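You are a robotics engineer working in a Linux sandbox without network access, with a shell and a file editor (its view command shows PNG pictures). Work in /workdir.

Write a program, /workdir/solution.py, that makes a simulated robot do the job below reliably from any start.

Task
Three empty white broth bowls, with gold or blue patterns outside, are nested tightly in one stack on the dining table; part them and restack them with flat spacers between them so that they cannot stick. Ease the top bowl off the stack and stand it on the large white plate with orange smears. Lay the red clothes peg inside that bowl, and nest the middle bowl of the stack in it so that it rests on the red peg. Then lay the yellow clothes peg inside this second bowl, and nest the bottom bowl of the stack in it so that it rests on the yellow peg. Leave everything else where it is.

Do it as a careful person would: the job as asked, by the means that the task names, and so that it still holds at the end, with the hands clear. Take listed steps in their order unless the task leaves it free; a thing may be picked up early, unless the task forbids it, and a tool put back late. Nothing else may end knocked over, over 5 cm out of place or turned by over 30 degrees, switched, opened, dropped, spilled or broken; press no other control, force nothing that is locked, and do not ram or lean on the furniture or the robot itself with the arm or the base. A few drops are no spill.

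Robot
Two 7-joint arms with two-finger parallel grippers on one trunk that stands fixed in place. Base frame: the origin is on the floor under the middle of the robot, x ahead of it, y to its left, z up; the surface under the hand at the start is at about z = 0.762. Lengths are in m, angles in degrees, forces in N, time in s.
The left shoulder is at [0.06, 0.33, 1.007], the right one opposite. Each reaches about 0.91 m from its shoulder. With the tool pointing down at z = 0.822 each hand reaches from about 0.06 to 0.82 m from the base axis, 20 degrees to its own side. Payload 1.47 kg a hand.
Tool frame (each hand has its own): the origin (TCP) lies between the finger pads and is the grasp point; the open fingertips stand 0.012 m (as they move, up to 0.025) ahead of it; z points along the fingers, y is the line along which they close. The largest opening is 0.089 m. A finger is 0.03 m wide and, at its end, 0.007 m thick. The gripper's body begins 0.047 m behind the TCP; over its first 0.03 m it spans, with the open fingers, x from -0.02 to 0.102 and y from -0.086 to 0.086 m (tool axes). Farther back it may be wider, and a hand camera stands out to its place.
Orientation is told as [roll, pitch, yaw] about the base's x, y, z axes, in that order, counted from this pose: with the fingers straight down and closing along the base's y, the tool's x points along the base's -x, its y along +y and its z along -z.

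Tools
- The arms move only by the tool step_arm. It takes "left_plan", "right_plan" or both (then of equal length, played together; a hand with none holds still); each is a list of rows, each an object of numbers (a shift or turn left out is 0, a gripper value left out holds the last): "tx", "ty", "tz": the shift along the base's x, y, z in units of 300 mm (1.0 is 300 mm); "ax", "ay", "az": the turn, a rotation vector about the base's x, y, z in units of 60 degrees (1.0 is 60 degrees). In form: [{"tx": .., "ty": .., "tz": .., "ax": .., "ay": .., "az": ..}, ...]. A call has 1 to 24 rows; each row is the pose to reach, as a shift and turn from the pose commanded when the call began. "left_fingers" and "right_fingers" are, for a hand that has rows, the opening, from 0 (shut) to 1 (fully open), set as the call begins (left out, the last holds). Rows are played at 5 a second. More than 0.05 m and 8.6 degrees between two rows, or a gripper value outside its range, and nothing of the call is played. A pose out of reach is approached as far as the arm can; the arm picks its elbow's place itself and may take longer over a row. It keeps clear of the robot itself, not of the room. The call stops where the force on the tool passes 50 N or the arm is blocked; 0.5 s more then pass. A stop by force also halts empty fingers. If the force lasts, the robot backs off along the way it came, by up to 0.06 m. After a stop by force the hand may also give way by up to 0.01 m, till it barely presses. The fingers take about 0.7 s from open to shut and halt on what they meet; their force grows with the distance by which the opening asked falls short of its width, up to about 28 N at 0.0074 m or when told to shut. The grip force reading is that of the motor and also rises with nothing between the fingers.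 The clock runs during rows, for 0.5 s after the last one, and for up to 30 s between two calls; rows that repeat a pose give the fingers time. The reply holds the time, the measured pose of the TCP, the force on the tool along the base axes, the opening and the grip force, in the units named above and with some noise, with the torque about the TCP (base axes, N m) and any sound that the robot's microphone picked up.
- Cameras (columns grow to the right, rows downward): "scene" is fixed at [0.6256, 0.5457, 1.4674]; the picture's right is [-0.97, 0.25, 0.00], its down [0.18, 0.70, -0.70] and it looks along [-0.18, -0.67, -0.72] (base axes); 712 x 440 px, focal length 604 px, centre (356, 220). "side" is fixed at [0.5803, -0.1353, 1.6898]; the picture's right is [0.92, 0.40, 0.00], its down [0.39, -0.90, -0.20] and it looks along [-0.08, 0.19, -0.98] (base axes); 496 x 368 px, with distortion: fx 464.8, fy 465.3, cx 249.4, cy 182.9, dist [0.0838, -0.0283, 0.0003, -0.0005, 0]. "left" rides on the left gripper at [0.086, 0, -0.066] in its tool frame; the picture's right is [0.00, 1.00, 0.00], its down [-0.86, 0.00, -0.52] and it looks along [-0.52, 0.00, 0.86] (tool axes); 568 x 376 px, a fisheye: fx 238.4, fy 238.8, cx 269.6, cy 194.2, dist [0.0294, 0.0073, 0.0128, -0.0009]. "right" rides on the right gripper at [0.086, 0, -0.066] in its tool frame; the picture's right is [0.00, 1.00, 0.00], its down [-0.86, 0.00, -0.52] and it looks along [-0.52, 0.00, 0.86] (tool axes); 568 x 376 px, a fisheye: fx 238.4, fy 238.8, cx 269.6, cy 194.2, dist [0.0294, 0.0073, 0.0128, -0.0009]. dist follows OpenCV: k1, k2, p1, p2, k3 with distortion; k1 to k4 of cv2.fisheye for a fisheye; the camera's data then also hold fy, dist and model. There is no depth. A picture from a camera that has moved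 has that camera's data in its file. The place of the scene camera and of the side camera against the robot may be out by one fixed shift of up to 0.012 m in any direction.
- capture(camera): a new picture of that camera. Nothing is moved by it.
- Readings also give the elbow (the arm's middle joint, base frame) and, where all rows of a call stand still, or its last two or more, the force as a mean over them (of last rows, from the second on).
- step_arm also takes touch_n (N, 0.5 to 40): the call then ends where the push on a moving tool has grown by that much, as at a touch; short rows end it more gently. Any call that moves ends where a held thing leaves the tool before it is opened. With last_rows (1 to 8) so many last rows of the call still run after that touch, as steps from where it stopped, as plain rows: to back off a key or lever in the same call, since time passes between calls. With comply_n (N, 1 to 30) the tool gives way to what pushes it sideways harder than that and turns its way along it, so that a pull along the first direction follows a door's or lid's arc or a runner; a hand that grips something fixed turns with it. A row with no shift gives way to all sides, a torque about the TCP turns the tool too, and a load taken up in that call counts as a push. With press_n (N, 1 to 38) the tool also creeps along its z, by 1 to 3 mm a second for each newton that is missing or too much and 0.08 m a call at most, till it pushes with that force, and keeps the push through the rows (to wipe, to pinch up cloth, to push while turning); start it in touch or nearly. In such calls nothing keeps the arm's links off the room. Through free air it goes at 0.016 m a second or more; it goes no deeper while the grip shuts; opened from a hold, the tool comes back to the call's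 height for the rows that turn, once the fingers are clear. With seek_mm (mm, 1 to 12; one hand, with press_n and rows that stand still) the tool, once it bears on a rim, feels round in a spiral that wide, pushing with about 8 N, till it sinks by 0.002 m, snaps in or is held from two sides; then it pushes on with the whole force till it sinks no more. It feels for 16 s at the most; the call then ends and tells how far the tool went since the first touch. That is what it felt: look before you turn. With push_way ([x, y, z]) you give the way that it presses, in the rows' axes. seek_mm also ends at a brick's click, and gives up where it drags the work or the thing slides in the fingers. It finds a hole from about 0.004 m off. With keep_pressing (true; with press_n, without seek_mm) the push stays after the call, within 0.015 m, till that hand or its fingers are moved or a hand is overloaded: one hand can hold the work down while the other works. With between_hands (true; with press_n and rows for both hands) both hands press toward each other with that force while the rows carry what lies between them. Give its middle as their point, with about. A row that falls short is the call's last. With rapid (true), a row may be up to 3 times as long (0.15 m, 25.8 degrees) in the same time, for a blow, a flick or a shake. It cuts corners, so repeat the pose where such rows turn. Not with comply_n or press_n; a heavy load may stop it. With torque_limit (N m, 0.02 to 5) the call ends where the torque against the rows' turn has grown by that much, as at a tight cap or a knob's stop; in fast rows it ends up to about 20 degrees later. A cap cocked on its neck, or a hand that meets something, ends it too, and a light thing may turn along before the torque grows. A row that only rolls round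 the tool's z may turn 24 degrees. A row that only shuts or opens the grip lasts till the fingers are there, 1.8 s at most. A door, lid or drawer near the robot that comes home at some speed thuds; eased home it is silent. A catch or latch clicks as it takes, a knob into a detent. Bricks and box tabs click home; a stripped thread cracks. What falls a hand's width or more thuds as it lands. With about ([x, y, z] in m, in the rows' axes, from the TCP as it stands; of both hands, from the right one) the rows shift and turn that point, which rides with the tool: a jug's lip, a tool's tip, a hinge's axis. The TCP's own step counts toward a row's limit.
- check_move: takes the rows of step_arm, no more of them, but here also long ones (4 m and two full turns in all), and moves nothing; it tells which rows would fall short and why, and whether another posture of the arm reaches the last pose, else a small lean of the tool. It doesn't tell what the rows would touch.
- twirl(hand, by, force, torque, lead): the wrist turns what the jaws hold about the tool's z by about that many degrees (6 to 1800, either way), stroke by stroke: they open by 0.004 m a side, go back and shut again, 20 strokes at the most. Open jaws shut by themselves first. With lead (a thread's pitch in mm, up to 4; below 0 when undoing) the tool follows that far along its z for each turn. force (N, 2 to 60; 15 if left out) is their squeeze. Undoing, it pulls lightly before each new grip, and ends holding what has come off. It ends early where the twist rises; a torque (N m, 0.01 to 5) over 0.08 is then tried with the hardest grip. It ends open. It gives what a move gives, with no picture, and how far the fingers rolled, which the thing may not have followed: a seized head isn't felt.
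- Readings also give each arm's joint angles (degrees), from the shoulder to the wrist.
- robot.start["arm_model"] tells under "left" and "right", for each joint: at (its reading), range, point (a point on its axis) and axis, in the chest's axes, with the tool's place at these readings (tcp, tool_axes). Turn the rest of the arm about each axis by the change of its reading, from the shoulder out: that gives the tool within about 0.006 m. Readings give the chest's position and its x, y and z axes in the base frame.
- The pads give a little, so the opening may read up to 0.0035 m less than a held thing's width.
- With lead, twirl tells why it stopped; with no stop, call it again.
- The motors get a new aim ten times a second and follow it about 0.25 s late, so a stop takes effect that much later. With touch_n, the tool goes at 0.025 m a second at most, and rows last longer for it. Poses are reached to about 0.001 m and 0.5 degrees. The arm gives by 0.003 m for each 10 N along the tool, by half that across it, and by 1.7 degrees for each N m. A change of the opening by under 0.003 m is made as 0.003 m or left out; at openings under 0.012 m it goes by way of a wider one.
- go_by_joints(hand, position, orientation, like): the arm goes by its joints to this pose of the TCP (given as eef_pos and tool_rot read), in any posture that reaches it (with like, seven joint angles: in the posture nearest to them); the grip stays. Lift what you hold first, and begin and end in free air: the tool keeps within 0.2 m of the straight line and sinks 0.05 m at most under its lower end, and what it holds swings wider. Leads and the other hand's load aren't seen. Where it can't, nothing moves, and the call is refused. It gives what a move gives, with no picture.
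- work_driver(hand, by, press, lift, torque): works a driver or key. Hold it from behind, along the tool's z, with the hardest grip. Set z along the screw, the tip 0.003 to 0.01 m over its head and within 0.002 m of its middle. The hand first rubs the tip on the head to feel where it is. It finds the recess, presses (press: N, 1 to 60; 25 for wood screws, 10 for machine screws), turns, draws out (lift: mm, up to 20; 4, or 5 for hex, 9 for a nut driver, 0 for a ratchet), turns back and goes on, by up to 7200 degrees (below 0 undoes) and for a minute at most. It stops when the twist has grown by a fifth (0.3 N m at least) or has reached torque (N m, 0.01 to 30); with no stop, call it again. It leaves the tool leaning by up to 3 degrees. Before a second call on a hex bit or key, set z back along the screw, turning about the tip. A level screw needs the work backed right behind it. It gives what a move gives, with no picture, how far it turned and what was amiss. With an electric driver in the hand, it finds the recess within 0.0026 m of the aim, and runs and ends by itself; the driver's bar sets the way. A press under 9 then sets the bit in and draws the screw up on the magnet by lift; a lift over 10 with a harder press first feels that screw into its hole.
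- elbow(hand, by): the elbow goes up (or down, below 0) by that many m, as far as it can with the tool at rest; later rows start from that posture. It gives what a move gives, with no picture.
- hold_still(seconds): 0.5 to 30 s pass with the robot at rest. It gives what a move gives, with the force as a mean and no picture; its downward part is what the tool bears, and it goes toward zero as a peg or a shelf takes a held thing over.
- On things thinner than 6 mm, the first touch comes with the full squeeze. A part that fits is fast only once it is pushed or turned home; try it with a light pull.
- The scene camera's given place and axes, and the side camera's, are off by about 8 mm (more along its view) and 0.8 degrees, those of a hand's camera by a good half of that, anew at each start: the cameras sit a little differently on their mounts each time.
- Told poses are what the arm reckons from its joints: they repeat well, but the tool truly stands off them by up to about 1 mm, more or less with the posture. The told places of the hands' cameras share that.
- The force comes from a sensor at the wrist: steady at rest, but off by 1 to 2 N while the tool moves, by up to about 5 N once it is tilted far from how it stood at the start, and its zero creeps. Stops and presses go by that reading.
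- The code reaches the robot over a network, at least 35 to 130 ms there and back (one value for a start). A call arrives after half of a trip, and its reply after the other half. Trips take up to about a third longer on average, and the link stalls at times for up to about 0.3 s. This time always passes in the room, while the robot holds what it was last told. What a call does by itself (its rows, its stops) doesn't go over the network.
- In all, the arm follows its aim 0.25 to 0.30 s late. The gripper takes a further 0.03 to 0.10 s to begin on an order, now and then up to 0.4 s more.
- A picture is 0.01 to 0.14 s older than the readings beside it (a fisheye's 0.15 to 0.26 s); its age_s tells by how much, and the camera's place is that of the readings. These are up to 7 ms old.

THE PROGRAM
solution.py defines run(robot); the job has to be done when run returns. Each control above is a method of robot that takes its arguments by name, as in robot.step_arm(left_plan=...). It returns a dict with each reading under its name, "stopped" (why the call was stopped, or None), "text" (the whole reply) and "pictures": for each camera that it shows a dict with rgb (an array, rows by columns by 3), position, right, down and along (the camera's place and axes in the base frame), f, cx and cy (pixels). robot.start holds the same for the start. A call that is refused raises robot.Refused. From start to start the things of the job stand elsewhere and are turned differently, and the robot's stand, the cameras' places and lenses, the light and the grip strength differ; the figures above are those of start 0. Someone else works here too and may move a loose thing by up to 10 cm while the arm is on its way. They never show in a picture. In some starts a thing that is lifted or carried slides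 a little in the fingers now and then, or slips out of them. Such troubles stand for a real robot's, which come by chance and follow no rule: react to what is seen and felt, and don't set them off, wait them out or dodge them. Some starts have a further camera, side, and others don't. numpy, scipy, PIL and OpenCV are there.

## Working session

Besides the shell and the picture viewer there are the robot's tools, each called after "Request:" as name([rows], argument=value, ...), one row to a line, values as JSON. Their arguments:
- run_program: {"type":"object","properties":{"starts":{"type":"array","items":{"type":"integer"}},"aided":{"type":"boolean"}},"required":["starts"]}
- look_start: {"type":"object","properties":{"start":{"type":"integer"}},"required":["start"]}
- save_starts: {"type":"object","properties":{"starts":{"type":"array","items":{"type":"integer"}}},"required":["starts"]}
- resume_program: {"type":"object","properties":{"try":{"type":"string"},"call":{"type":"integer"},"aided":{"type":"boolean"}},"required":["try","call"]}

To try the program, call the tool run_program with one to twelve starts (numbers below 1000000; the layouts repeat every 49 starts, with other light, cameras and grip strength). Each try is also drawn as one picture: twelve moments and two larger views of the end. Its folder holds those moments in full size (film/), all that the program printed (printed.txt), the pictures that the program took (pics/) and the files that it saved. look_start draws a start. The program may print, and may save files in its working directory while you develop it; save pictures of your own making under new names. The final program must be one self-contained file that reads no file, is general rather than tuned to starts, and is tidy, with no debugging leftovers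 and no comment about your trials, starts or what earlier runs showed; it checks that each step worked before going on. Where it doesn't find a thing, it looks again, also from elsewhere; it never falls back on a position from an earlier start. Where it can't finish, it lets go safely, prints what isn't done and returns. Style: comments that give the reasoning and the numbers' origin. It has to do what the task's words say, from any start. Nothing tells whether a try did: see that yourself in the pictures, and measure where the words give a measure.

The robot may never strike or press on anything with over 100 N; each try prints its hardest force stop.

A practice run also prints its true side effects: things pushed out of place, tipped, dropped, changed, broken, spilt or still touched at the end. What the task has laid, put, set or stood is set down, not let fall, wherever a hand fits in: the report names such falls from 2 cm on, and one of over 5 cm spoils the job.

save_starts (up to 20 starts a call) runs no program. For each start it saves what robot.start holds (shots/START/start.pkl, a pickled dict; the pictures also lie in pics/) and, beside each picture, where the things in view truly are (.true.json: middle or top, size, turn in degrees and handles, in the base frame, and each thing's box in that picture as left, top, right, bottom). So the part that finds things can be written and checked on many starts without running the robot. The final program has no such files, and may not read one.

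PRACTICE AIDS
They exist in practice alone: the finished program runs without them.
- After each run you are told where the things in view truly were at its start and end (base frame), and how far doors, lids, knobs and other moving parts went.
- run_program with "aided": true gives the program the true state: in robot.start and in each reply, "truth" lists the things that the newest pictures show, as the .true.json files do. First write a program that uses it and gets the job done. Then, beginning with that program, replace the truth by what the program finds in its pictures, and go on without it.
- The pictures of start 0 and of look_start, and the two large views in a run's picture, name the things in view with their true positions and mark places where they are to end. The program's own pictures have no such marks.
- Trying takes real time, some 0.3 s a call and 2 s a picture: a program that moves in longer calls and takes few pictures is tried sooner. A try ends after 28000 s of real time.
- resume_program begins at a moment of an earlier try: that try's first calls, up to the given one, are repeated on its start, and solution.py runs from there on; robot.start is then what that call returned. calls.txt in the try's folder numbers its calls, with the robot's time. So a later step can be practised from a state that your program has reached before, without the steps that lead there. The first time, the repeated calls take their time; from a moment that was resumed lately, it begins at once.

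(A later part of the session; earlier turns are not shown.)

```bash
cd /workdir && cat src/b_geom.py src/e_drive.py; cat dev/dbg.py dev/drop.py dev/shots.py
```

```text
# ---------------------------------------------------------------- the arms and what they may hit

class Arm:
    """Kinematics of one arm from the robot's own model, for many postures at once."""

    def __init__(self, start, hand):
        model = start["arm_model"][hand]
        chest = np.array(start["chest axes"], float).T
        origin = np.array(start["chest position"], float)
        self.zero = np.radians(model["at"])
        self.low, self.high = np.radians(model["range"]).T
        self.points = np.array(model["point"]) @ chest.T + origin
        self.axes = unit(np.array(model["axis"]) @ chest.T)
        self.tcp = chest @ np.array(model["tcp"]) + origin
        self.tool = Rotation.from_matrix(chest @ np.array(model["tool_axes"]).T).as_matrix()
        self.shoulder = self.points[1]

    def forward(self, joints):
        """The TCP, the tool axes, and a point on each joint's axis with its direction."""
        rotation, shift = np.eye(3)[None], np.zeros((len(joints), 3))
        points, axes = [], []
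        for j in range(7):
            points.append(rotation @ self.points[j] + shift)
            axes.append(np.broadcast_to(rotation @ self.axes[j], shift.shape))
            rotation = rotation @ turn(np.outer(joints[:, j] - self.zero[j], self.axes[j]))
            shift = points[-1] - rotation @ self.points[j]
        return rotation @ self.tcp + shift, rotation @ self.tool, np.stack(points, 1), np.stack(axes, 1)

    def follow(self, joints, at, axes, rounds=40):
        """Damped least squares from `joints` toward the poses; gives the joints and whether they arrive."""
        margin = np.radians(6)          # the robot picks the elbow itself, so leave it room
        for _ in range(rounds):
            tcp, tool, points, directions = self.forward(joints)
            error = np.hstack([at - tcp, 0.3 * turn_between(tool, axes)])
            size = np.linalg.norm(error, axis=1)
            if size.max() < 3e-4:
                break
            error *= np.minimum(1, 0.1 / np.maximum(size, 1e-9))[:, None]
            moves = np.concatenate([np.cross(directions, tcp[:, None] - points), 0.3 * directions], 2)
            damping = (1e-4 + 0.05 * np.minimum(size, 0.1))[:, None, None] * np.eye(6)
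            step = moves @ np.linalg.solve(moves.transpose(0, 2, 1) @ moves + damping, error[..., None])
            joints = np.clip(joints + step[..., 0], self.low + margin, self.high - margin)
        return joints, size < 1e-3

    def solve(self, at, axes):
        """Postures with the elbow up: point the arm at the wrist, then roll the hand into place."""
        wrist = at - 0.25 * axes[:, :, 2] - self.shoulder
        joints = np.tile(np.radians([0.0, 30, 0, 90, 0, 60, 0]), (len(at), 1))
        joints[:, 0] = np.arctan2(wrist[:, 1], wrist[:, 0]) * self.axes[0, 2]
        tool = self.forward(joints)[1]
        tilted = turn(np.cross(tool[:, :, 2], axes[:, :, 2])) @ tool
        _, _, _, directions = self.forward(joints)
        joints[:, 6] = np.sum(turn_between(tilted, axes) * directions[:, 6], 1)
        return self.follow(joints, at, axes, 60)

    def spare_reach(self, at, axes):
        """How much farther the wrist could go. It lies 0.247 behind the TCP and 0.076 off the
        tool's axis, and at most 0.649 from the shoulder."""
        offset = at - 0.247 * axes[..., 2] - self.shoulder
        along = np.sum(offset * axes[..., 2], -1)
        across = np.sqrt(np.maximum(np.sum(offset ** 2, -1) - along ** 2, 0))
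        return 0.649 - np.hypot(along, across - 0.076)

    def spheres(self, joints):
        """Spheres that cover the forearm and the wrist."""
        _, tool, points, axes = self.forward(joints)
        wrist, housing = points[:, 4], points[:, 6] - 0.097 * tool[:, :, 2]
        fore = axes[:, 4] * np.sign(np.sum(axes[:, 4] * (points[:, 3] - wrist), 1))[:, None]
        centres = [wrist + d * fore for d in np.arange(0, 0.35, 0.04)]
        centres += [wrist + d * fore + side * axes[:, 5] for d in (0, 0.04, 0.08) for side in (-0.035, 0.035)]
        centres += [(wrist + housing) / 2, (wrist + housing) / 2 + 0.025 * tool[:, :, 2], housing, points[:, 3]]
        return np.stack(centres, 1), np.full(len(centres), 0.046)


def fingertip(width):
    """How far the fingertips stand ahead of the TCP: the linkage pushes them out as they shut."""
    return np.interp(width, JAW_MAX * np.array([0, 0.15, 0.3, 0.5, 0.75, 1]),
                     [0.0241, 0.025, 0.0246, 0.0235, 0.0192, 0.012])


@lru_cache(maxsize=None)
def hand_spheres(width):
    """Spheres that cover the hand at that opening, in tool axes: centres, radii, is part of a finger."""
    def block(x, y, z, radius, finger=False):
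        lines = [np.linspace(a + radius, b - radius, int(np.ceil((b - a - 2 * radius) / (1.3 * radius))) + 1)
                 if b - a > 2 * radius else np.array([(a + b) / 2]) for a, b in (x, y, z)]
        return [(*c, 1.15 * radius, finger) for c in zip(*combinations(*lines))]

    inner, tip, knuckle = width / 2, fingertip(width), 0.055 + 0.35 * width
    side = block((-FINGER_HALF, FINGER_HALF), (inner, inner + FINGER_THICK), (tip - 0.024, tip), 0.00375, True)
    side += block((-FINGER_HALF, FINGER_HALF), (inner, inner + 0.015), (tip - 0.060, tip - 0.020), 0.0075, True)
    for share in np.linspace(0, 1, 6):  # the link from the finger's root out to the knuckle
        side.append((0, (1 - share) * (inner + 0.018) + share * (knuckle - 0.010),
                     (1 - share) * (tip - 0.047) - share * 0.052, 0.011, False))
    side += block((-0.009, 0.009), (knuckle - 0.018, knuckle), (-0.087, -0.045), 0.009)
    parts = side + [(x, -y, *rest) for x, y, *rest in side]
    for back in np.arange(0.061, 0.145, 0.013):     # the body widens toward the flange
        half = np.interp(back, [0.047, 0.15], [0.023, 0.0375])
        parts += block((-half, half), (-0.05, 0.05), (-back, -back), 0.0135)
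    parts += block((-0.056, -0.030), (-0.018, 0.018), (-0.123, -0.085), 0.012)  # box opposite the camera
    parts += block((0.070, 0.110), (-0.016, 0.016), (-0.105, -0.050), 0.016)    # camera
    parts += block((0.030, 0.080), (0, 0), (-0.135, -0.090), 0.012)             # its bracket
    parts += [(0, 0, -back, 0.040, False) for back in np.arange(0.165, 0.24, 0.018)]
    parts.append((0, 0.042, -0.17, 0.014, False))                               # cable plug
    parts = np.array(parts, float)
    return parts[:, :3], parts[:, 3], parts[:, 4] > 0


@lru_cache(maxsize=None)
def bowl_distances():
    """Distance from a bowl's wall by radius and by height above its foot less 0.05, in 1 mm cells."""
    wall = np.ones((200, 200), np.uint8)
    line = np.rint((np.array(BOWL_WALL)[:, ::-1] + [0.05, 0]) * 1000).astype(np.int32)
    cv2.polylines(wall, [line], False, 0)
    return distance_transform_edt(wall) / 1000 - BOWL_THICK / 2


def bowl_floor(radius):
    """Height of a bowl's inner face above its foot."""
    r, h = np.array(BOWL_WALL).T
    return np.interp(radius + 0.003, r, h) + BOWL_THICK / 2


def plate_floor(radius):
    """Height of the plate's face above the table: flat in the middle, rising from 0.065 out."""
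    return np.interp(radius, [0.065, PLATE_R], [PLATE_FLOOR, PLATE_H])


def bowl_spheres(rim):
    """Spheres along the underside of a bowl."""
    out = rim.outward(np.linspace(0, 2 * np.pi, 30, endpoint=False))
    centres = np.vstack([rim.centre + r * out + (h - BOWL_H) * rim.axis for r, h in BOWL_WALL[1:]])
    return centres, np.full(len(centres), BOWL_THICK / 2)


@dataclass
class Scene:
    """What stands on the table."""
    plate: Ring = None
    mug: Ring = None
    handle: float = 0.0                 # heading of the mug's handle
    low: np.ndarray = None              # map of the horizontal distance from the other, low things
    bare: np.ndarray = None             # map of how far the bare table top goes on to all sides
    bowls: tuple = ()
    tried: tuple = ()                   # poses of the hand that have come to nothing

    def without(self, *rims):
        return replace(self, bowls=tuple(bowl for bowl in self.bowls if all(bowl is not rim for rim in rims)))

    def without_nest(self, rim, spacing=NESTED):
        """Without the bowl that this one is nested in: fingers on the one rim are meant to come close to the other."""
        return self.without(*(bowl for bowl in self.bowls if np.linalg.norm(bowl.centre - rim.centre) < spacing + 0.006))

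    def with_peg(self, peg):
        distance = line_gap(area_points(TABLE), peg.centre, peg.heading, -PEG_L / 2, PEG_L / 2) - PEG_W / 2
        return replace(self, low=np.minimum(self.low, distance))

    def distance(self, points):
        """Distance of the points from all but the table top; beyond FAR it is not worked out."""
        shape, points = points.shape[:-1], points.reshape(-1, 3)
        least = np.full(len(points), FAR)
        x, y, z = np.ascontiguousarray(points.T)

        def near(ring, radius):
            i = np.flatnonzero(z < ring.centre[2] + radius * np.sin(ring.tilt) + FAR)
            i = i[(x[i] - ring.centre[0]) ** 2 + (y[i] - ring.centre[1]) ** 2 < (radius + FAR) ** 2]
            return i, x[i] - ring.centre[0], y[i] - ring.centre[1]

        def solid(i, across, top):
            above = z[i] - top
            inside = np.minimum(np.maximum(across, above), 0)
            least[i] = np.minimum(least[i], np.hypot(np.maximum(across, 0), np.maximum(above, 0)) + inside)

        if self.low is not None:
            i = np.flatnonzero(z < TABLE + LOW_H + FAR)
            solid(i, area_value(self.low, points[i]), TABLE + LOW_H)
        if self.plate is not None:
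            i, dx, dy = near(self.plate, PLATE_R)
            solid(i, np.hypot(dx, dy) - PLATE_R, TABLE + plate_floor(np.hypot(dx, dy)))
        if self.mug is not None:        # its handle is 0.012 thick and ends 0.008 under the rim
            i, dx, dy = near(self.mug, MUG_HANDLE)
            solid(i, np.hypot(dx, dy) - np.interp(z[i], [TABLE, TABLE + MUG_H], [MUG_FOOT, MUG_R]), TABLE + MUG_H)
            cos, sin, _ = level(self.handle)
            along = np.clip(dx * cos + dy * sin, 0, MUG_HANDLE - 0.006)
            solid(i, np.hypot(dx - along * cos, dy - along * sin) - 0.006, TABLE + MUG_H - 0.008)
        for rim in self.bowls:
            i, dx, dy = near(rim, BOWL_R + BOWL_H * np.sin(rim.tilt))
            dz = z[i] - rim.centre[2]
            height = dx * rim.axis[0] + dy * rim.axis[1] + dz * rim.axis[2]
            radius = np.sqrt(np.maximum(dx ** 2 + dy ** 2 + dz ** 2 - height ** 2, 0))
            cells = np.rint(1000 * np.array([radius, height + BOWL_H + 0.05])).astype(int)
            least[i] = np.minimum(least[i], bowl_distances()[tuple(np.clip(cells, 0, 199))])
        return least.reshape(shape)

    def clearance(self, centres, radii):
        """Least distance of a set of spheres from everything, the table top included."""
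        return (np.minimum(self.distance(centres), centres[..., 2] - TABLE) - radii).min(-1)

    def hand_clearance(self, at, axes, width, floor=TABLE, every=1):
        """Clearance of the hand at each pose. The fingertips may touch the floor that they work on.
        Taking only every so many spheres gives a quick upper bound."""
        centres, radii, finger = (part[::every] for part in hand_spheres(round(float(width), 3)))
        points = at[:, None] + centres @ axes.transpose(0, 2, 1)
        if floor > TABLE + 0.002:
            points[:, finger, 2] = np.maximum(points[:, finger, 2], floor + 0.025)
        over_table = np.where(finger, np.inf, points[..., 2] - TABLE)
        return (np.minimum(self.distance(points), over_table) - radii).min(1)

    def bowl_at(self, points):
        """n + 1 for the points over the lower half of the inside of bowl number n, else 0."""
        labels = np.zeros(np.shape(points)[:-1], int)
        for n, rim in enumerate(self.bowls):
            labels[gap(points, rim.raised(-BOWL_H).centre) < BOWL_R - 0.018] = n + 1
        return labels

    def support(self, points):
        """Height of the surface on which something lying at each place would rest."""
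        heights, labels = np.full(np.shape(points)[:-1], TABLE), self.bowl_at(points)
        if self.plate is not None:
            radius = gap(points, self.plate.centre)
            heights = np.where(radius < PLATE_R, TABLE + plate_floor(radius), heights)
        for n, rim in enumerate(self.bowls):
            foot = rim.raised(-BOWL_H).centre
            heights = np.where(labels == n + 1, foot[2] + bowl_floor(np.maximum(gap(points, foot), PEG_L / 2)), heights)
        return heights


# ---------------------------------------------------------------- moving

class Driver:
    """The robot's controls in metres and rotation matrices, with its latest readings."""

    def __init__(self, robot):
        self.robot, self.now = robot, robot.start
        self.arms = {hand: Arm(robot.start, hand) for hand in HANDS}

    def pose(self, hand):
        rotation = Rotation.from_euler("xyz", self.now[hand + "_tool_rot"], degrees=True)
        return Pose(np.array(self.now[hand + "_eef_pos"], float), rotation.as_matrix() @ DOWNWARD)

    def joints(self, hand):
        return np.radians(self.now[hand + "_joint angles"])

    def width(self, hand):
        return self.now[hand + "_width"]

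    def force(self, hand):
        return np.array(self.now[hand + "_wrist_force"], float)

    def rows(self, hand, poses):
        start = self.pose(hand)
        return [dict(zip(("tx", "ty", "tz", "ax", "ay", "az"), map(float, np.r_[
            (at - start.at) / 0.3, turn_between(start.axes, axes) / np.radians(60)]))) for at, axes in poses]

    def play(self, hand, poses, **options):
        """Go through the poses, 24 to a call. Gives the reason if the arm was stopped."""
        poses = [part for pair in zip([self.pose(hand), *poses], poses) for part in between(*pair, 0.04)]
        for first in range(0, len(poses), 24):
            self.now = self.robot.step_arm(**{hand + "_plan": self.rows(hand, poses[first:first + 24])}, **options)
            if self.now["stopped"]:
                break
        return self.now["stopped"]

    def glide(self, hand, at, axes=None, step=0.03, **options):
        """Go straight to a pose in rows of at most `step`."""
        start = self.pose(hand)
        return self.play(hand, between(start, Pose(at, start.axes if axes is None else axes), step), **options)

    def shift(self, hand, by, step=0.03, **options):
        return self.glide(hand, self.pose(hand).at + by, step=step, **options)

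    def jaws(self, hand, width):
        """Set the opening; four still rows give the fingers the time that they need."""
        self.play(hand, [self.pose(hand)] * 4, **{hand + "_fingers": float(np.clip(width / JAW_MAX, 0, 1))})

    def rest(self, seconds=0.5):
        self.now = self.robot.hold_still(seconds=seconds)

    def jump(self, hand, at, axes, joints=None):
        """Go by the joints to a pose in free air, in the posture that was planned for it."""
        if joints is None:
            joints = self.arms[hand].solve(at[None], axes[None])[0][0]
        angles = Rotation.from_matrix(axes @ DOWNWARD).as_euler("xyz", degrees=True)
        try:
            self.now = self.robot.go_by_joints(hand=hand, position=at.tolist(), orientation=angles.tolist(),
                                               like=np.degrees(joints).tolist())
        except self.robot.Refused:
            self.glide(hand, at, axes)
        self.expect(hand, at, 0.02)

    def expect(self, hand, at, within=0.004):
        if self.now["stopped"] or np.linalg.norm(self.pose(hand).at - at) > within:
            raise Trouble(f"the {hand} hand didn't get where it was sent ({self.now['stopped'] or 'out of reach'})")

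    def creep(self, hand, at, axes=None):
        """Go slowly to a pose near things, ready to stop at a touch. The force reading is off by
        up to 2 N on the move, so a touch is told from 4 N on."""
        self.glide(hand, at, axes, step=0.02, touch_n=4)
        self.expect(hand, at)

    def touch_down(self, hand, height, force):
        """Go down in short rows till the touch that is due at that height; gives how much higher it came."""
        at = self.pose(hand).at
        touched = self.glide(hand, np.r_[at[:2], height - 0.009], step=0.002, touch_n=force)
        return self.pose(hand).at[2] - height if touched else -np.inf

    def rise(self, hand):
        self.glide(hand, hovering(self.pose(hand).at), step=0.02)

    def spheres(self):
        """Spheres that cover both arms and hands as they stand."""
        parts = []
        for hand in HANDS:
            (at, axes), (centres, radii, _) = self.pose(hand), hand_spheres(round(self.width(hand), 3))
            arm_centres, arm_radii = self.arms[hand].spheres(self.joints(hand)[None])
            parts += [(at + centres @ axes.T, radii), (arm_centres[0], arm_radii)]
        return [np.concatenate(part) for part in zip(*parts)]


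# Viewpoints: the TCP's place, and the lean and roll of the hand in degrees. A hand waits at its
# own side, from where it overlooks the other's work; the tours see all that the hands can reach.
WAITING = {"left": (0.50, 0.37, 1.08, 33, 25), "right": (0.50, -0.37, 1.08, 33, -25)}
TOURS = ({"left": ((0.53, 0.13, 1.03, 14, 0), (0.73, 0.22, 1.03, 25, 0), WAITING["left"]),
          "right": ((0.52, -0.12, 1.03, 14, 0), (0.73, -0.01, 1.03, 25, 0), WAITING["right"])},
         {"left": ((0.36, 0.14, 1.06, 14, 0), (0.62, 0.03, 1.10, 25, 0), (0.72, 0.33, 1.05, 28, 0)),
          "right": ((0.36, -0.14, 1.06, 14, 0), (0.68, -0.22, 1.06, 25, 0))})


class Eyes:
    """The two hand cameras."""

    def __init__(self, driver):
        self.driver, self.errors = driver, {}

    def shoot(self, hand):
        self.driver.rest()              # a picture is up to 0.26 s old, so stand still for longer than that
        picture = self.driver.robot.capture(camera=hand)["pictures"][hand]
        axes = Rotation.from_matrix(np.transpose([picture[name] for name in ("right", "down", "along")])).as_matrix()
        return picture["rgb"], Camera(picture, np.array(picture["position"], float), axes), self.driver.spheres()

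    def view(self, hand, shot=None):
        rgb, camera, spheres = shot or self.shoot(hand)
        return View(rgb, camera.corrected(self.errors[hand]), spheres)

    def go(self, hand, viewpoint):
        at, axes = np.array(viewpoint[:3]), tool_axes(0.0, *np.radians(viewpoint[3:]))
        if np.linalg.norm(self.driver.pose(hand).at - at) > 0.005:
            self.driver.jump(hand, at, axes)

    def withdraw(self, hand):
        """Take an empty hand straight up out of the work, open it and send it to wait."""
        if self.driver.pose(hand).at[2] < HOVER - 0.005:
            self.driver.rise(hand)
        if self.driver.width(hand) < JAW_MAX - 0.003:
            self.driver.jaws(hand, JAW_MAX)
        self.go(hand, WAITING[hand])

    def tour(self, viewpoints):
        """Views from the viewpoints. A hand's first tour also shows how its camera sits."""
        for hand in HANDS:
            self.withdraw(hand)
        views = []
        for hand in HANDS:
            shots = []
            for viewpoint in viewpoints[hand]:
                self.go(hand, viewpoint)
                shots.append(self.shoot(hand))
            if hand not in self.errors:
                (at, axes), camera = self.driver.pose(hand), shots[-1][1]
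                self.errors[hand] = mount_error(Camera(camera.lens, (camera.at - at) @ axes, axes.T @ camera.axes),
                                                [shot[0] for shot in shots], self.driver.width(hand))
            views += [self.view(hand, shot) for shot in shots]
            self.withdraw(hand)
        return views
import pickle,time,traceback
def LOG(*x):
    with open('log.txt','a') as f: f.write(' '.join(map(str,x))+'\n')
def mm(v): return '['+','.join(f'{1000*x:.0f}' for x in v)+']'
def mm1(v): return '['+','.join(f'{1000*x:.1f}' for x in v)+']'
G={'shots':[],'tag':''}
def things(name): return [t for t in G['d'].now.get('truth',[]) if t['name']==name]
def brief():
    s=' '.join(f"B{mm(t['centre'])}t{t['tilt']}y{t['yaw']:.0f}" for t in things('broth bowl'))
    s+=' '+' '.join(f"P{mm(t['centre'])}h{(t['yaw']+90)%180:.0f}t{t['tilt']}" for t in things('clothes peg'))
    return s+' '+' '.join(f"L{mm(t['centre'])}" for t in things('plate'))+' '+' '.join(f"M{mm(t['centre'])}" for t in things('mug'))
def ringerr(r,name='broth bowl',h=0.0365):
    T=things(name)
    if not T: return mm(r.centre)+f't{np.degrees(r.tilt):.1f}'
    t=min(T,key=lambda t:np.linalg.norm(np.array(t['centre'])+h*r.axis-r.centre))
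    return 'e'+mm1(r.centre-np.array(t['centre'])-h*r.axis)+f"t{np.degrees(r.tilt):.1f}/{t['tilt']}"
def wrap(owner,name,after=None,before=None):
    f=owner[name] if isinstance(owner,dict) else getattr(owner,name)
    def g(*a,**k):
        if before: before(*a,**k)
        t=time.process_time(); r=f(*a,**k); G['dt']=time.process_time()-t
        if after: after(r,*a,**k)
        return r
    if isinstance(owner,dict): owner[name]=g
    else: setattr(owner,name,g)
def T(): return f"{G['d'].now['t']:4.0f}"
def pl(p): return 'none' if not p else f'{p.hand[0]} c{p.cost:.1f} cl{1000*p.clearance:.0f} lean{np.degrees(np.arccos(-p.axes[2,2])):.0f} w{1000*p.width:.0f} at{mm(p.at)}'
wrap(Driver,'__init__',lambda r,s,robot:G.update(d=s))
wrap(Eyes,'shoot',lambda r,s,h:G['shots'].append(dict(hand=h,tag=G['tag'],pic={k:v for k,v in r[1].lens.items() if k!='rgb'},now={k:v for k,v in s.driver.now.items() if k!='pictures'})))
wrap(Eyes,'tour',lambda r,s,v:G.update(tag='',errors=s.errors),lambda s,v:G.update(tag='tour'))
def _scene(sc,views,*a):
    LOG(T(),f"SCENE #{len(G['shots'])-len(views)}+{len(views)}",*[ringerr(b) for b in sc.bowls],'plate',sc.plate and ringerr(sc.plate,'plate',0.0095),'mug',sc.mug and mm(sc.mug.centre[:2]),f'{np.degrees(sc.handle):.0f}','|',brief())
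wrap(globals(),'find_scene',_scene)
def _peg(p,views,scene,colour):
    TT=things('clothes peg')
    if p and TT:
        t=min(TT,key=lambda t:np.linalg.norm(p.centre-t['centre'])); s='e'+mm1(p.centre-t['centre'])+f" {(np.degrees(p.heading)-t['yaw'])%180-90:.0f}"
    else: s=p and mm(p.centre)
    LOG('      ',colour,s,p and [round(float(x),2) for x in sorted(filter(None,(peg_shows(v,scene,colour,p) for v in views)),reverse=True)[:3]])
wrap(globals(),'find_peg',_peg)
def _fit(r,views,kind,*a,**k):
    if len(views)<=2: LOG(T(),f"  fit #{len(G['shots'])-1}",ringerr(r[0]) if kind in (BOWL,TIPPED) else ringerr(r[0],'plate',0.0095),f's{r[1]:.2f} v{r[2]:.2f}')
wrap(globals(),'fit_ring',_fit)
wrap(Job,'move_bowl',None,lambda s,sc,rim,under:LOG(T(),'MOVE BOWL step',s.step))
wrap(Job,'move_peg',None,lambda s,*a:LOG(T(),'MOVE PEG step',s.step))
wrap(Job,'take_bowl',lambda r,s,sc,p,*a:LOG(T(),'  taken w',s.driver.width(p.hand),'F',s.driver.force(p.hand),'rib',np.round(np.degrees(r))),lambda s,sc,p,*a:LOG('       plan',pl(p),np.round(np.degrees(p.hold[0])),int(p.hold[1]),p.hold[2]))
wrap(Driver,'jaws',lambda r,s,h,w:w==0 and LOG(T(),'  shut',s.width(h),np.round(s.force(h)-G['f0'],1)),lambda s,h,w:G.update(f0=s.force(h)))
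def _over(r,view,colour,end,along):
    TT=things('clothes peg'); t=TT and min(TT,key=lambda t:np.linalg.norm(end-t['centre']))
    LOG('       overhang',round(1000*r,1),'true',t and round(1000*float((t['centre']-end)@along+PEG_L/2),1))
wrap(globals(),'peg_overhang',_over)
wrap(Job,'take_peg',lambda r,s,p:LOG(T(),'  taken w',s.driver.width(p.hand),brief()),lambda s,p:LOG('       pinch',pl(p),f'h{np.degrees(p.hold.heading)%360:.0f} l{np.degrees(p.hold.lean):.0f} a{1000*p.hold.ahead:.0f}'))
wrap(Job,'slide_peg',lambda r,s,*a:LOG(T(),'  slid',brief()),lambda s,p,sl:LOG('       slide',pl(p),mm(sl)))
wrap(Job,'carry',lambda r,s,h,*a:LOG(T(),'  carried z',s.driver.pose(h).at[2],'w',s.driver.width(h),brief()),lambda s,h,sc,p,*a:LOG('       to',pl(p)))
wrap(Driver,'touch_down',lambda r,s,h,*a:LOG(T(),f'  touch {1000*r:.1f} F',s.force(h),'w',s.width(h)))
def _play(r,s,h,*a,**k):
    snd=[l[:110] for l in s.now['text'].split('\n') if l.strip() and not any(k in l for k in ('t: ','left_','right_','chest','joints allow','stopped in'))]
    if snd or (r and k.get('touch_n',9)>3.5): LOG(T(),'  !',h,mm(s.pose(h).at),s.force(h),(r or '')[:100],snd,brief())
wrap(Driver,'play',_play)
wrap(Driver,'jump',_play)
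_init=Trouble.__init__
def _tr(s,msg): LOG(T(),'TROUBLE',msg,'|',brief()); _init(s,msg)
Trouble.__init__=_tr
_run=run
def run(robot):
    t=time.time()
    try: _run(robot)
    except Exception: LOG(traceback.format_exc()); raise
    finally:
        LOG(T(),'END',f'{time.time()-t:.0f}s real',brief())
        pickle.dump(dict(views=G['shots'],errors=G.get('errors'),start={k:v for k,v in robot.start.items() if k!='pictures'}),open('shots.pkl','wb'))
# practice harness: open the fingers once per bowl somewhere along its way, to try the recovery
_carry=Job.carry; _dropped=set(); _rng=None
def carry(self,hand,scene,plan,load,step):
    global _rng
    d=self.driver
    if _rng is None: _rng=np.random.default_rng(int(d.robot.start['pictures']['left']['rgb'].astype(int).sum()))
    if step<0.02 and self.step not in _dropped and plan:
        _dropped.add(self.step)
        route=Planner(d.arms,scene).route(hand,d.joints(hand),d.pose(hand),Pose(plan.at,plan.axes),d.width(hand),load,step)
        share=_rng.uniform(0.08,0.95); k=int(len(route)*np.arccos(1-2*share)/np.pi)
        d.play(hand,between(d.pose(hand),route[0],step)); d.play(hand,route[1:k+1])
        d.play(hand,route[k+1:k+4] or [route[-1]],**{hand+'_fingers':0.012/JAW_MAX}); d.rest(1.5); d.jaws(hand,0)
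        LOG(T(),f'DROPPED share {share:.2f}',brief())
        raise Trouble('dropped on purpose')
    return _carry(self,hand,scene,plan,load,step)
Job.carry=carry
import sys,pickle,glob,os; sys.path.insert(0,'/workdir/dev')
from vis import *
def load_run(folder):
    D=pickle.load(open(folder+'/shots.pkl','rb'))
    files=sorted(f for f in glob.glob(folder+'/pics/*.png') if not os.path.basename(f).startswith('000_'))
    d=Driver(Fake(D['start']))
    def view(n):
        v=D['views'][n]; d.now=v['now']
        rgb=cv2.imread(files[n])[...,::-1]
        w=View(rgb,cam_of(v['pic']).corrected(D['errors'][v['hand']]),d.spheres()); w.raw=rgb; w.hand=v['hand']; w.truth=v['now'].get('truth'); w.pose=d.pose(v['hand']); w.now=v['now']
        return w
    return D,view,len(files)
def draw(im,view,ring,kind=BOWL,col=(255,0,0),s=1,n=90):
    a=np.linspace(0,2*np.pi,n,endpoint=False)
    P=view.camera.project(ring.centre-kind.depth*ring.axis+kind.radius*ring.outward(a))
    for p in P:
        if np.abs(p).max()<2000: cv2.circle(im,tuple(np.rint(((p+0.5)*s-0.5)*16).astype(int)),16,col,-1,cv2.LINE_AA,4)
def big(view,s=2):
    return np.ascontiguousarray(cv2.resize(view.raw,None,fx=s,fy=s,interpolation=cv2.INTER_CUBIC))
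def scene_of(view,first,count=6,pegs=('red','yellow')):
    views=[view(k) for k in range(first,first+count)]
    sc=find_scene(views); P={c:find_peg(views,sc,c) for c in pegs}
    sc.low,sc.bare=map_table(views,sc,[p for p in P.values() if p])
    return views,sc,P
```

```bash
cd /workdir && for s in 5 9; do echo "=== $s"; sed 's/ P\[.*//' runs/021_start$s/log.txt | grep -v -E "^ +(red|yellow)|fit #" | cut -c1-230 | awk '/DROPPED/{n++} n>=2' | head -14; done; echo; echo === 29;  sed 's/ P\[.*L\[/ L[/; s/ M\[.*//' runs/021_start29/log.txt | grep -v -E "^ +(red|yellow)|overhang|shut|touch" | cut -c1-250 | head -90
```

```text
=== 5
 489 DROPPED share 0.60 B[603,75,815]t40y-87 B[599,31,829]t13y-90 B[594,-119,798]t0y-95
 489 TROUBLE dropped on purpose | B[603,75,815]t40y-87 B[599,31,829]t13y-90 B[594,-119,798]t0y-95
 515 SCENE #56+6 e[1.3,0.3,0.3]t0.1/0 plate None mug [752,224] 278 | B[603,75,815]t40y-87 B[599,31,829]t13y-90 B[594,-119,798]t0y-95
 515 TROUBLE the plate isn't in sight | B[603,75,815]t40y-87 B[599,31,829]t13y-90 B[594,-119,798]t0y-95
 543 SCENE #56+11 e[1.5,0.7,-0.2]t13.8/13 e[1.4,0.3,0.4]t0.3/0 plate e[1.8,0.1,0.5]t0.0/0 mug [751,224] 279 | B[603,75,815]t40y-87 B[599,31,829]t13y-90 B[594,-119,798]t0y-95
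 543 TROUBLE not all bowls are in sight | B[603,75,815]t40y-87 B[599,31,829]t13y-90 B[594,-119,798]t0y-95
 593 SCENE #67+6 e[1.3,0.2,0.4]t0.3/0 plate None mug [752,224] 279 | B[603,75,815]t40y-87 B[599,31,829]t13y-90 B[594,-119,798]t0y-95
 593 TROUBLE the plate isn't in sight | B[603,75,815]t40y-87 B[599,31,829]t13y-90 B[594,-119,798]t0y-95
 621 SCENE #67+11 e[1.6,0.9,-0.2]t14.0/13 e[1.3,0.2,0.2]t0.1/0 plate e[1.7,0.1,0.5]t0.0/0 mug [751,224] 279 | B[603,75,815]t40y-87 B[599,31,829]t13y-90 B[594,-119,798]t0y-95
 621 TROUBLE not all bowls are in sight | B[603,75,815]t40y-87 B[599,31,829]t13y-90 B[594,-119,798]t0y-95
 672 SCENE #78+6 e[1.3,0.3,-0.0]t0.2/0 plate None mug [752,224] 279 | B[603,75,815]t40y-87 B[599,31,829]t13y-90 B[594,-119,798]t0y-95
 672 TROUBLE the plate isn't in sight | B[603,75,815]t40y-87 B[599,31,829]t13y-90 B[594,-119,798]t0y-95
 701 SCENE #78+11 e[1.6,0.8,-0.5]t13.9/13 e[1.3,0.3,0.0]t0.2/0 plate e[1.8,-0.0,0.5]t0.0/0 mug [751,224] 279 | B[603,75,815]t40y-87 B[599,31,829]t13y-90 B[594,-119,798]t0y-95
 701 TROUBLE not all bowls are in sight | B[603,75,815]t40y-87 B[599,31,829]t13y-90 B[594,-119,798]t0y-95
=== 9
 348 DROPPED share 0.74 B[616,74,816]t41y-58 B[618,25,828]t16y-96 B[589,-121,798]t0y-89
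 348 TROUBLE dropped on purpose | B[616,74,816]t41y-58 B[618,25,828]t16y-96 B[589,-121,798]t0y-89
 374 SCENE #45+6 e[1.0,0.5,-0.8]t0.5/0 plate e[1.6,0.7,0.5]t0.0/0 mug [751,224] 278 | B[616,74,816]t41y-58 B[618,25,828]t16y-96 B[589,-121,798]t0y-89
 374 TROUBLE not all bowls are in sight | B[616,74,816]t41y-58 B[618,25,828]t16y-96 B[589,-121,798]t0y-89
 402 SCENE #45+11 e[1.0,1.2,-1.4]t16.4/16 e[1.4,0.5,-0.7]t0.6/0 plate e[1.7,0.9,0.5]t0.0/0 mug [752,225] 278 | B[616,74,816]t41y-58 B[618,25,828]t16y-96 B[589,-121,798]t0y-89
 402 TROUBLE not all bowls are in sight | B[616,74,816]t41y-58 B[618,25,828]t16y-96 B[589,-121,798]t0y-89
 454 SCENE #56+6 e[0.9,0.3,-1.1]t0.6/0 plate e[1.5,0.6,0.5]t0.0/0 mug [751,224] 278 | B[616,74,816]t41y-58 B[618,25,828]t16y-96 B[589,-121,798]t0y-89
 454 TROUBLE not all bowls are in sight | B[616,74,816]t41y-58 B[618,25,828]t16y-96 B[589,-121,798]t0y-89
 482 SCENE #56+11 e[1.9,1.5,-0.1]t16.9/16 e[1.3,0.4,-0.9]t0.7/0 plate e[1.6,0.8,0.5]t0.0/0 mug [752,225] 278 | B[616,74,816]t41y-58 B[618,25,828]t16y-96 B[589,-121,798]t0y-89
 482 TROUBLE not all bowls are in sight | B[616,74,816]t41y-58 B[618,25,828]t16y-96 B[589,-121,798]t0y-89
 532 SCENE #67+6 e[0.9,0.2,-1.2]t0.6/0 plate e[1.6,0.6,0.5]t0.0/0 mug [751,224] 278 | B[616,74,816]t41y-58 B[618,25,828]t16y-96 B[589,-121,798]t0y-89
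 532 TROUBLE not all bowls are in sight | B[616,74,816]t41y-58 B[618,25,828]t16y-96 B[589,-121,798]t0y-89
 556 SCENE #67+11 e[1.0,1.1,-1.2]t16.6/16 e[1.3,0.4,-1.0]t0.7/0 plate e[1.6,0.8,0.5]t0.0/0 mug [752,225] 278 | B[616,74,816]t41y-58 B[618,25,828]t16y-96 B[589,-121,798]t0y-89
 556 TROUBLE not all bowls are in sight | B[616,74,816]t41y-58 B[618,25,828]t16y-96 B[589,-121,798]t0y-89

=== 29
  27 SCENE #0+6 e[-1.5,0.2,-1.3]t0.5/0 plate e[-0.7,0.8,0.5]t0.0/0 mug [749,274] 279 | B[590,-70,821]t0y-90 B[590,-70,810]t0y-90 B[590,-70,798]t0y-90 L[610,155,771]
  27 MOVE BOWL step 0
       plan r c1.2 cl24 lean20 w27 at[589,-152,872] -90.0 1 0.0085
  46   fit #6 e[-1.6,1.4,-0.4]t0.1/0 s0.65 v0.69
  50   fit #7 e[-1.6,1.1,-0.6]t0.4/0 s0.71 v0.66
  56   taken w 0.0076 F [ 0.  -0.1 -2.9] rib -90.0
  57   fit #8 e[-1.6,1.1,-0.5]t0.5/1 s0.79 v0.60
  57   fit #8 e[-1.6,1.1,-0.5]t0.5/1 s0.79 v0.60
  67 DROPPED share 0.45 B[584,79,825]t66y-127 B[589,-75,812]t6y-90 B[589,-71,798]t0y-90 L[610,155,771]
  67 TROUBLE dropped on purpose | B[584,79,825]t66y-127 B[589,-75,812]t6y-90 B[589,-71,798]t0y-90 L[610,155,771]
  95 SCENE #9+6 e[-1.2,0.3,-0.7]t6.7/6 plate e[-1.3,0.8,0.5]t0.0/0 mug [750,275] 279 | B[584,79,825]t66y-127 B[589,-75,812]t6y-90 B[589,-71,798]t0y-90 L[610,155,771]
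  95 MOVE BOWL step 0
       plan r c-1.5 cl24 lean15 w27 at[540,-135,870] 234.0 -1 0.0085
 115   fit #15 e[1.5,-0.1,-0.2]t6.6/6 s0.82 v0.69
 118   fit #16 e[2.0,0.2,0.0]t6.8/6 s0.71 v0.66
 124   taken w 0.0076 F [ 0.3  0.1 -2.7] rib 234.0
 125   fit #17 e[2.1,0.8,-0.9]t6.6/6 s0.94 v0.60
       to r c0.0 cl24 lean19 w27 at[560,88,855]
 132   carried z 0.9566 w 0.0076 B[590,237,815]t46y-95 B[608,154,905]t1y-89 B[588,-71,798]t0y-89 L[604,218,771]
 133   fit #18 e[2.4,1.5,-1.8]t0.4/1 s0.94 v0.63
 134   fit #19 e[5.0,-66.2,0.6]t0.0/0 s0.12 v1.26
 134 TROUBLE the bowl's seat is no longer where it was seen | B[590,237,815]t46y-95 B[608,154,905]t1y-89 B[588,-71,798]t0y-89 L[604,218,771]
 136   fit #20 e[2.3,1.5,-1.8]t0.4/1 s0.93 v0.63
       to r c0.1 cl24 lean20 w27 at[539,-138,873]
 141   carried z 0.9562 w 0.0076 B[601,201,802]t0y-90 B[585,-71,904]t1y-88 B[588,-71,798]t0y-89 L[604,218,771]
 142   fit #21 e[2.2,1.4,-1.5]t1.0/1 s0.96 v0.62
 148   fit #22 e[2.2,1.6,-1.5]t0.3/1 s0.90 v0.62
 182 SCENE #23+6 e[-1.0,0.4,-1.0]t2.9/3 e[-1.4,1.0,0.7]t0.3/0 plate e[-1.1,1.0,0.5]t0.0/0 mug [750,274] 279 | B[601,201,802]t0y-90 B[586,-72,810]t3y-88 B[588,-71,798]t0y-89 L[604,218,771]
 182 MOVE BOWL step 0
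       plan l c1.1 cl24 lean20 w27 at[600,283,851] 90.0 -1 0.012
 202   fit #29 e[-2.1,-0.1,1.8]t0.3/0 s0.92 v0.69
 205   fit #30 e[-1.8,-0.9,1.6]t0.5/0 s0.90 v0.64
 212   taken w 0.0076 F [-0.2  0.9 -3.1] rib 90.0
 213   fit #31 e[-2.1,-2.3,1.1]t1.2/1 s0.96 v0.62
       to l c0.0 cl24 lean19 w27 at[603,302,850]
 216   carried z 0.8703 w 0.0076 B[605,221,822]t1y-90 B[586,-72,810]t3y-88 B[588,-71,798]t0y-89 L[604,218,771]
 217   fit #32 e[-1.9,-1.8,1.5]t0.2/1 s0.94 v0.61
 218   fit #33 e[-1.1,-0.1,1.1]t0.0/0 s0.99 v1.13
 221   fit #34 e[-1.7,-1.7,1.0]t0.2/1 s0.94 v0.61
 256 SCENE #35+6 e[-1.5,1.3,0.1]t0.3/0 e[-1.0,0.4,-0.9]t2.9/3 plate e[-1.0,0.8,0.5]t0.0/0 mug [749,274] 279 | B[605,220,802]t0y-89 B[586,-72,810]t3y-88 B[588,-71,798]t0y-89 L[604,218,771]
 256 MOVE PEG step 1
       pinch l c4.5 cl15 lean60 w36 at[836,334,787] h301 l60 a-21
 285   taken w 0.014 B[605,220,802]t0y-89 B[586,-72,810]t3y-88 B[588,-71,798]t0y-89 L[604,218,771]
       to l c2.7 cl22 lean60 w24 at[785,390,787]
 289   carried z 0.8075 w 0.014 B[605,220,802]t0y-89 B[586,-72,810]t3y-88 B[588,-71,798]t0y-89 L[604,218,771]
 323 SCENE #41+6 e[-1.4,1.3,0.1]t0.3/0 e[-1.0,0.5,-0.9]t3.0/3 plate e[-1.0,0.8,0.5]t0.0/0 mug [750,274] 279 | B[605,220,802]t0y-89 B[586,-72,810]t3y-88 B[588,-71,798]t0y-89 L[604,218,771]
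 323 MOVE PEG step 1
       pinch l c0.7 cl16 lean24 w36 at[806,366,791] h311 l24 a0
 348   taken w 0.014 B[605,220,802]t0y-89 B[586,-72,810]t3y-88 B[588,-71,798]t0y-89 L[604,218,771]
       to l c0.4 cl16 lean20 w24 at[604,221,810]
 353   carried z 0.8884 w 0.014 B[605,220,802]t0y-89 B[586,-72,810]t3y-88 B[588,-71,798]t0y-89 L[604,218,771]
 356   fit #48 e[-0.5,1.8,0.6]t0.3/0 s0.83 v1.66
 391 SCENE #49+6 e[-1.2,1.1,0.3]t0.3/0 e[-1.0,0.4,-0.8]t2.9/3 plate e[-1.0,0.8,0.5]t0.0/0 mug [750,274] 279 | B[605,220,802]t0y-89 B[586,-72,810]t3y-88 B[588,-71,798]t0y-89 L[604,218,771]
 391 MOVE BOWL step 2
       plan r c1.2 cl24 lean20 w27 at[586,-152,861] -90.0 1 0.0085
 411   fit #55 e[-5.5,3.7,-1.6]t0.2/3 s0.48 v0.67
 414   fit #56 e[-7.2,3.9,-1.5]t0.3/3 s0.56 v0.63
 416   fit #57 e[-0.5,4.3,0.5]t0.3/3 s0.90 v0.92
 424   taken w 0.0076 F [ 0.   0.2 -2.8] rib -90.0
 425   fit #58 e[-1.8,0.7,-1.0]t1.6/1 s0.97 v0.60
 435 DROPPED share 0.43 B[610,239,802]t0y-77 B[593,49,798]t0y-80 B[582,-105,798]t0y-79 L[604,218,771]
 435 TROUBLE dropped on purpose | B[610,239,802]t0y-77 B[593,49,798]t0y-80 B[582,-105,798]t0y-79 L[604,218,771]
 461 SCENE #59+6 e[-1.2,1.6,0.4]t0.4/0 e[-0.8,0.8,-0.4]t0.8/0 e[-1.9,-0.1,-0.9]t1.0/0 plate e[-1.0,0.7,0.5]t0.0/0 mug [749,274] 279 | B[610,239,802]t0y-77 B[593,49,798]t0y-80 B[582,-105,798]t0y-79 L[604,218,771]
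 461 MOVE BOWL step 2
       plan l c1.3 cl24 lean20 w27 at[545,116,846] 126.0 -1 0.012
 481   fit #65 e[0.0,-1.9,0.7]t0.6/0 s0.82 v0.69
 484   fit #66 e[-0.2,-2.1,1.5]t0.6/0 s0.74 v0.64
 490   fit #67 e[-0.3,-2.9,1.7]t0.6/0 s0.72 v0.67
 498   taken w 0.0076 F [ 0.1  0.1 -3.1] rib 142.0
 499   fit #68 e[-4.2,7.0,2.3]t3.7/1 s0.70 v0.62
 499   fit #68 e[12.1,0.6,18.2]t13.6/1 s0.42 v0.67
       to l c0.1 cl24 lean16 w27 at[568,297,874]
 505   carried z 0.9397 w 0.0076 B[610,239,802]t0y-77 B[612,233,888]t3y-94 B[582,-105,798]t0y-79 L[604,218,771]
 506   fit #69 e[-1.1,-1.8,1.4]t2.6/3 s0.92 v0.59
 508   fit #70 e[-1.2,-0.6,1.5]t0.4/0 s0.85 v1.13
 513   fit #71 e[-1.2,-1.1,2.1]t0.1/0 s0.81 v0.58
 513   fit #71 e[-1.2,-1.2,2.1]t0.1/0 s0.81 v0.58
 548 SCENE #72+6 e[-0.7,1.8,-0.5]t0.3/1 e[-1.9,-0.1,-0.8]t0.7/0 plate e[-1.0,0.6,0.5]t0.0/0 mug [749,274] 279 | B[610,239,802]t0y-77 B[610,239,825]t1y-94 B[582,-105,798]t0y-79 L[604,218,771]
 548 MOVE PEG step 3
       pinch l c0.1 cl24 lean4 w36 at[473,61,788] h359 l4 a0
 574   taken w 0.014 B[610,239,802]t0y-77 B[610,239,825]t1y-94 B[582,-105,798]t0y-79 L[604,218,771]
       to l c0.1 cl16 lean4 w24 at[608,241,827]
 579   carried z 0.9052 w 0.014 B[610,239,802]t0y-77 B[610,239,825]t1y-94 B[582,-105,798]t0y-79 L[604,218,771]
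 582   fit #79 e[-1.0,0.8,0.6]t0.3/1 s0.92 v1.72
 618 SCENE #80+6 e[-0.6,1.8,-0.8]t0.3/1 e[-2.0,-0.1,-0.9]t0.7/0 plate e[-1.1,0.7,0.5]t0.0/0 mug [749,274] 279 | B[610,239,802]t0y-77 B[610,239,825]t1y-94 B[582,-105,798]t0y-79 L[604,218,771]
 618 MOVE BOWL step 4
       plan r c1.1 cl24 lean20 w27 at[580,-186,847] -90.0 1 0.012
 637   fit #86 e[-1.8,1.2,-0.5]t0.4/0 s0.97 v0.69
 641   fit #87 e[-2.2,0.6,-0.1]t0.5/0 s0.88 v0.67
 647   fit #88 e[-1.1,1.3,0.2]t0.5/0 s0.93 v0.63
```

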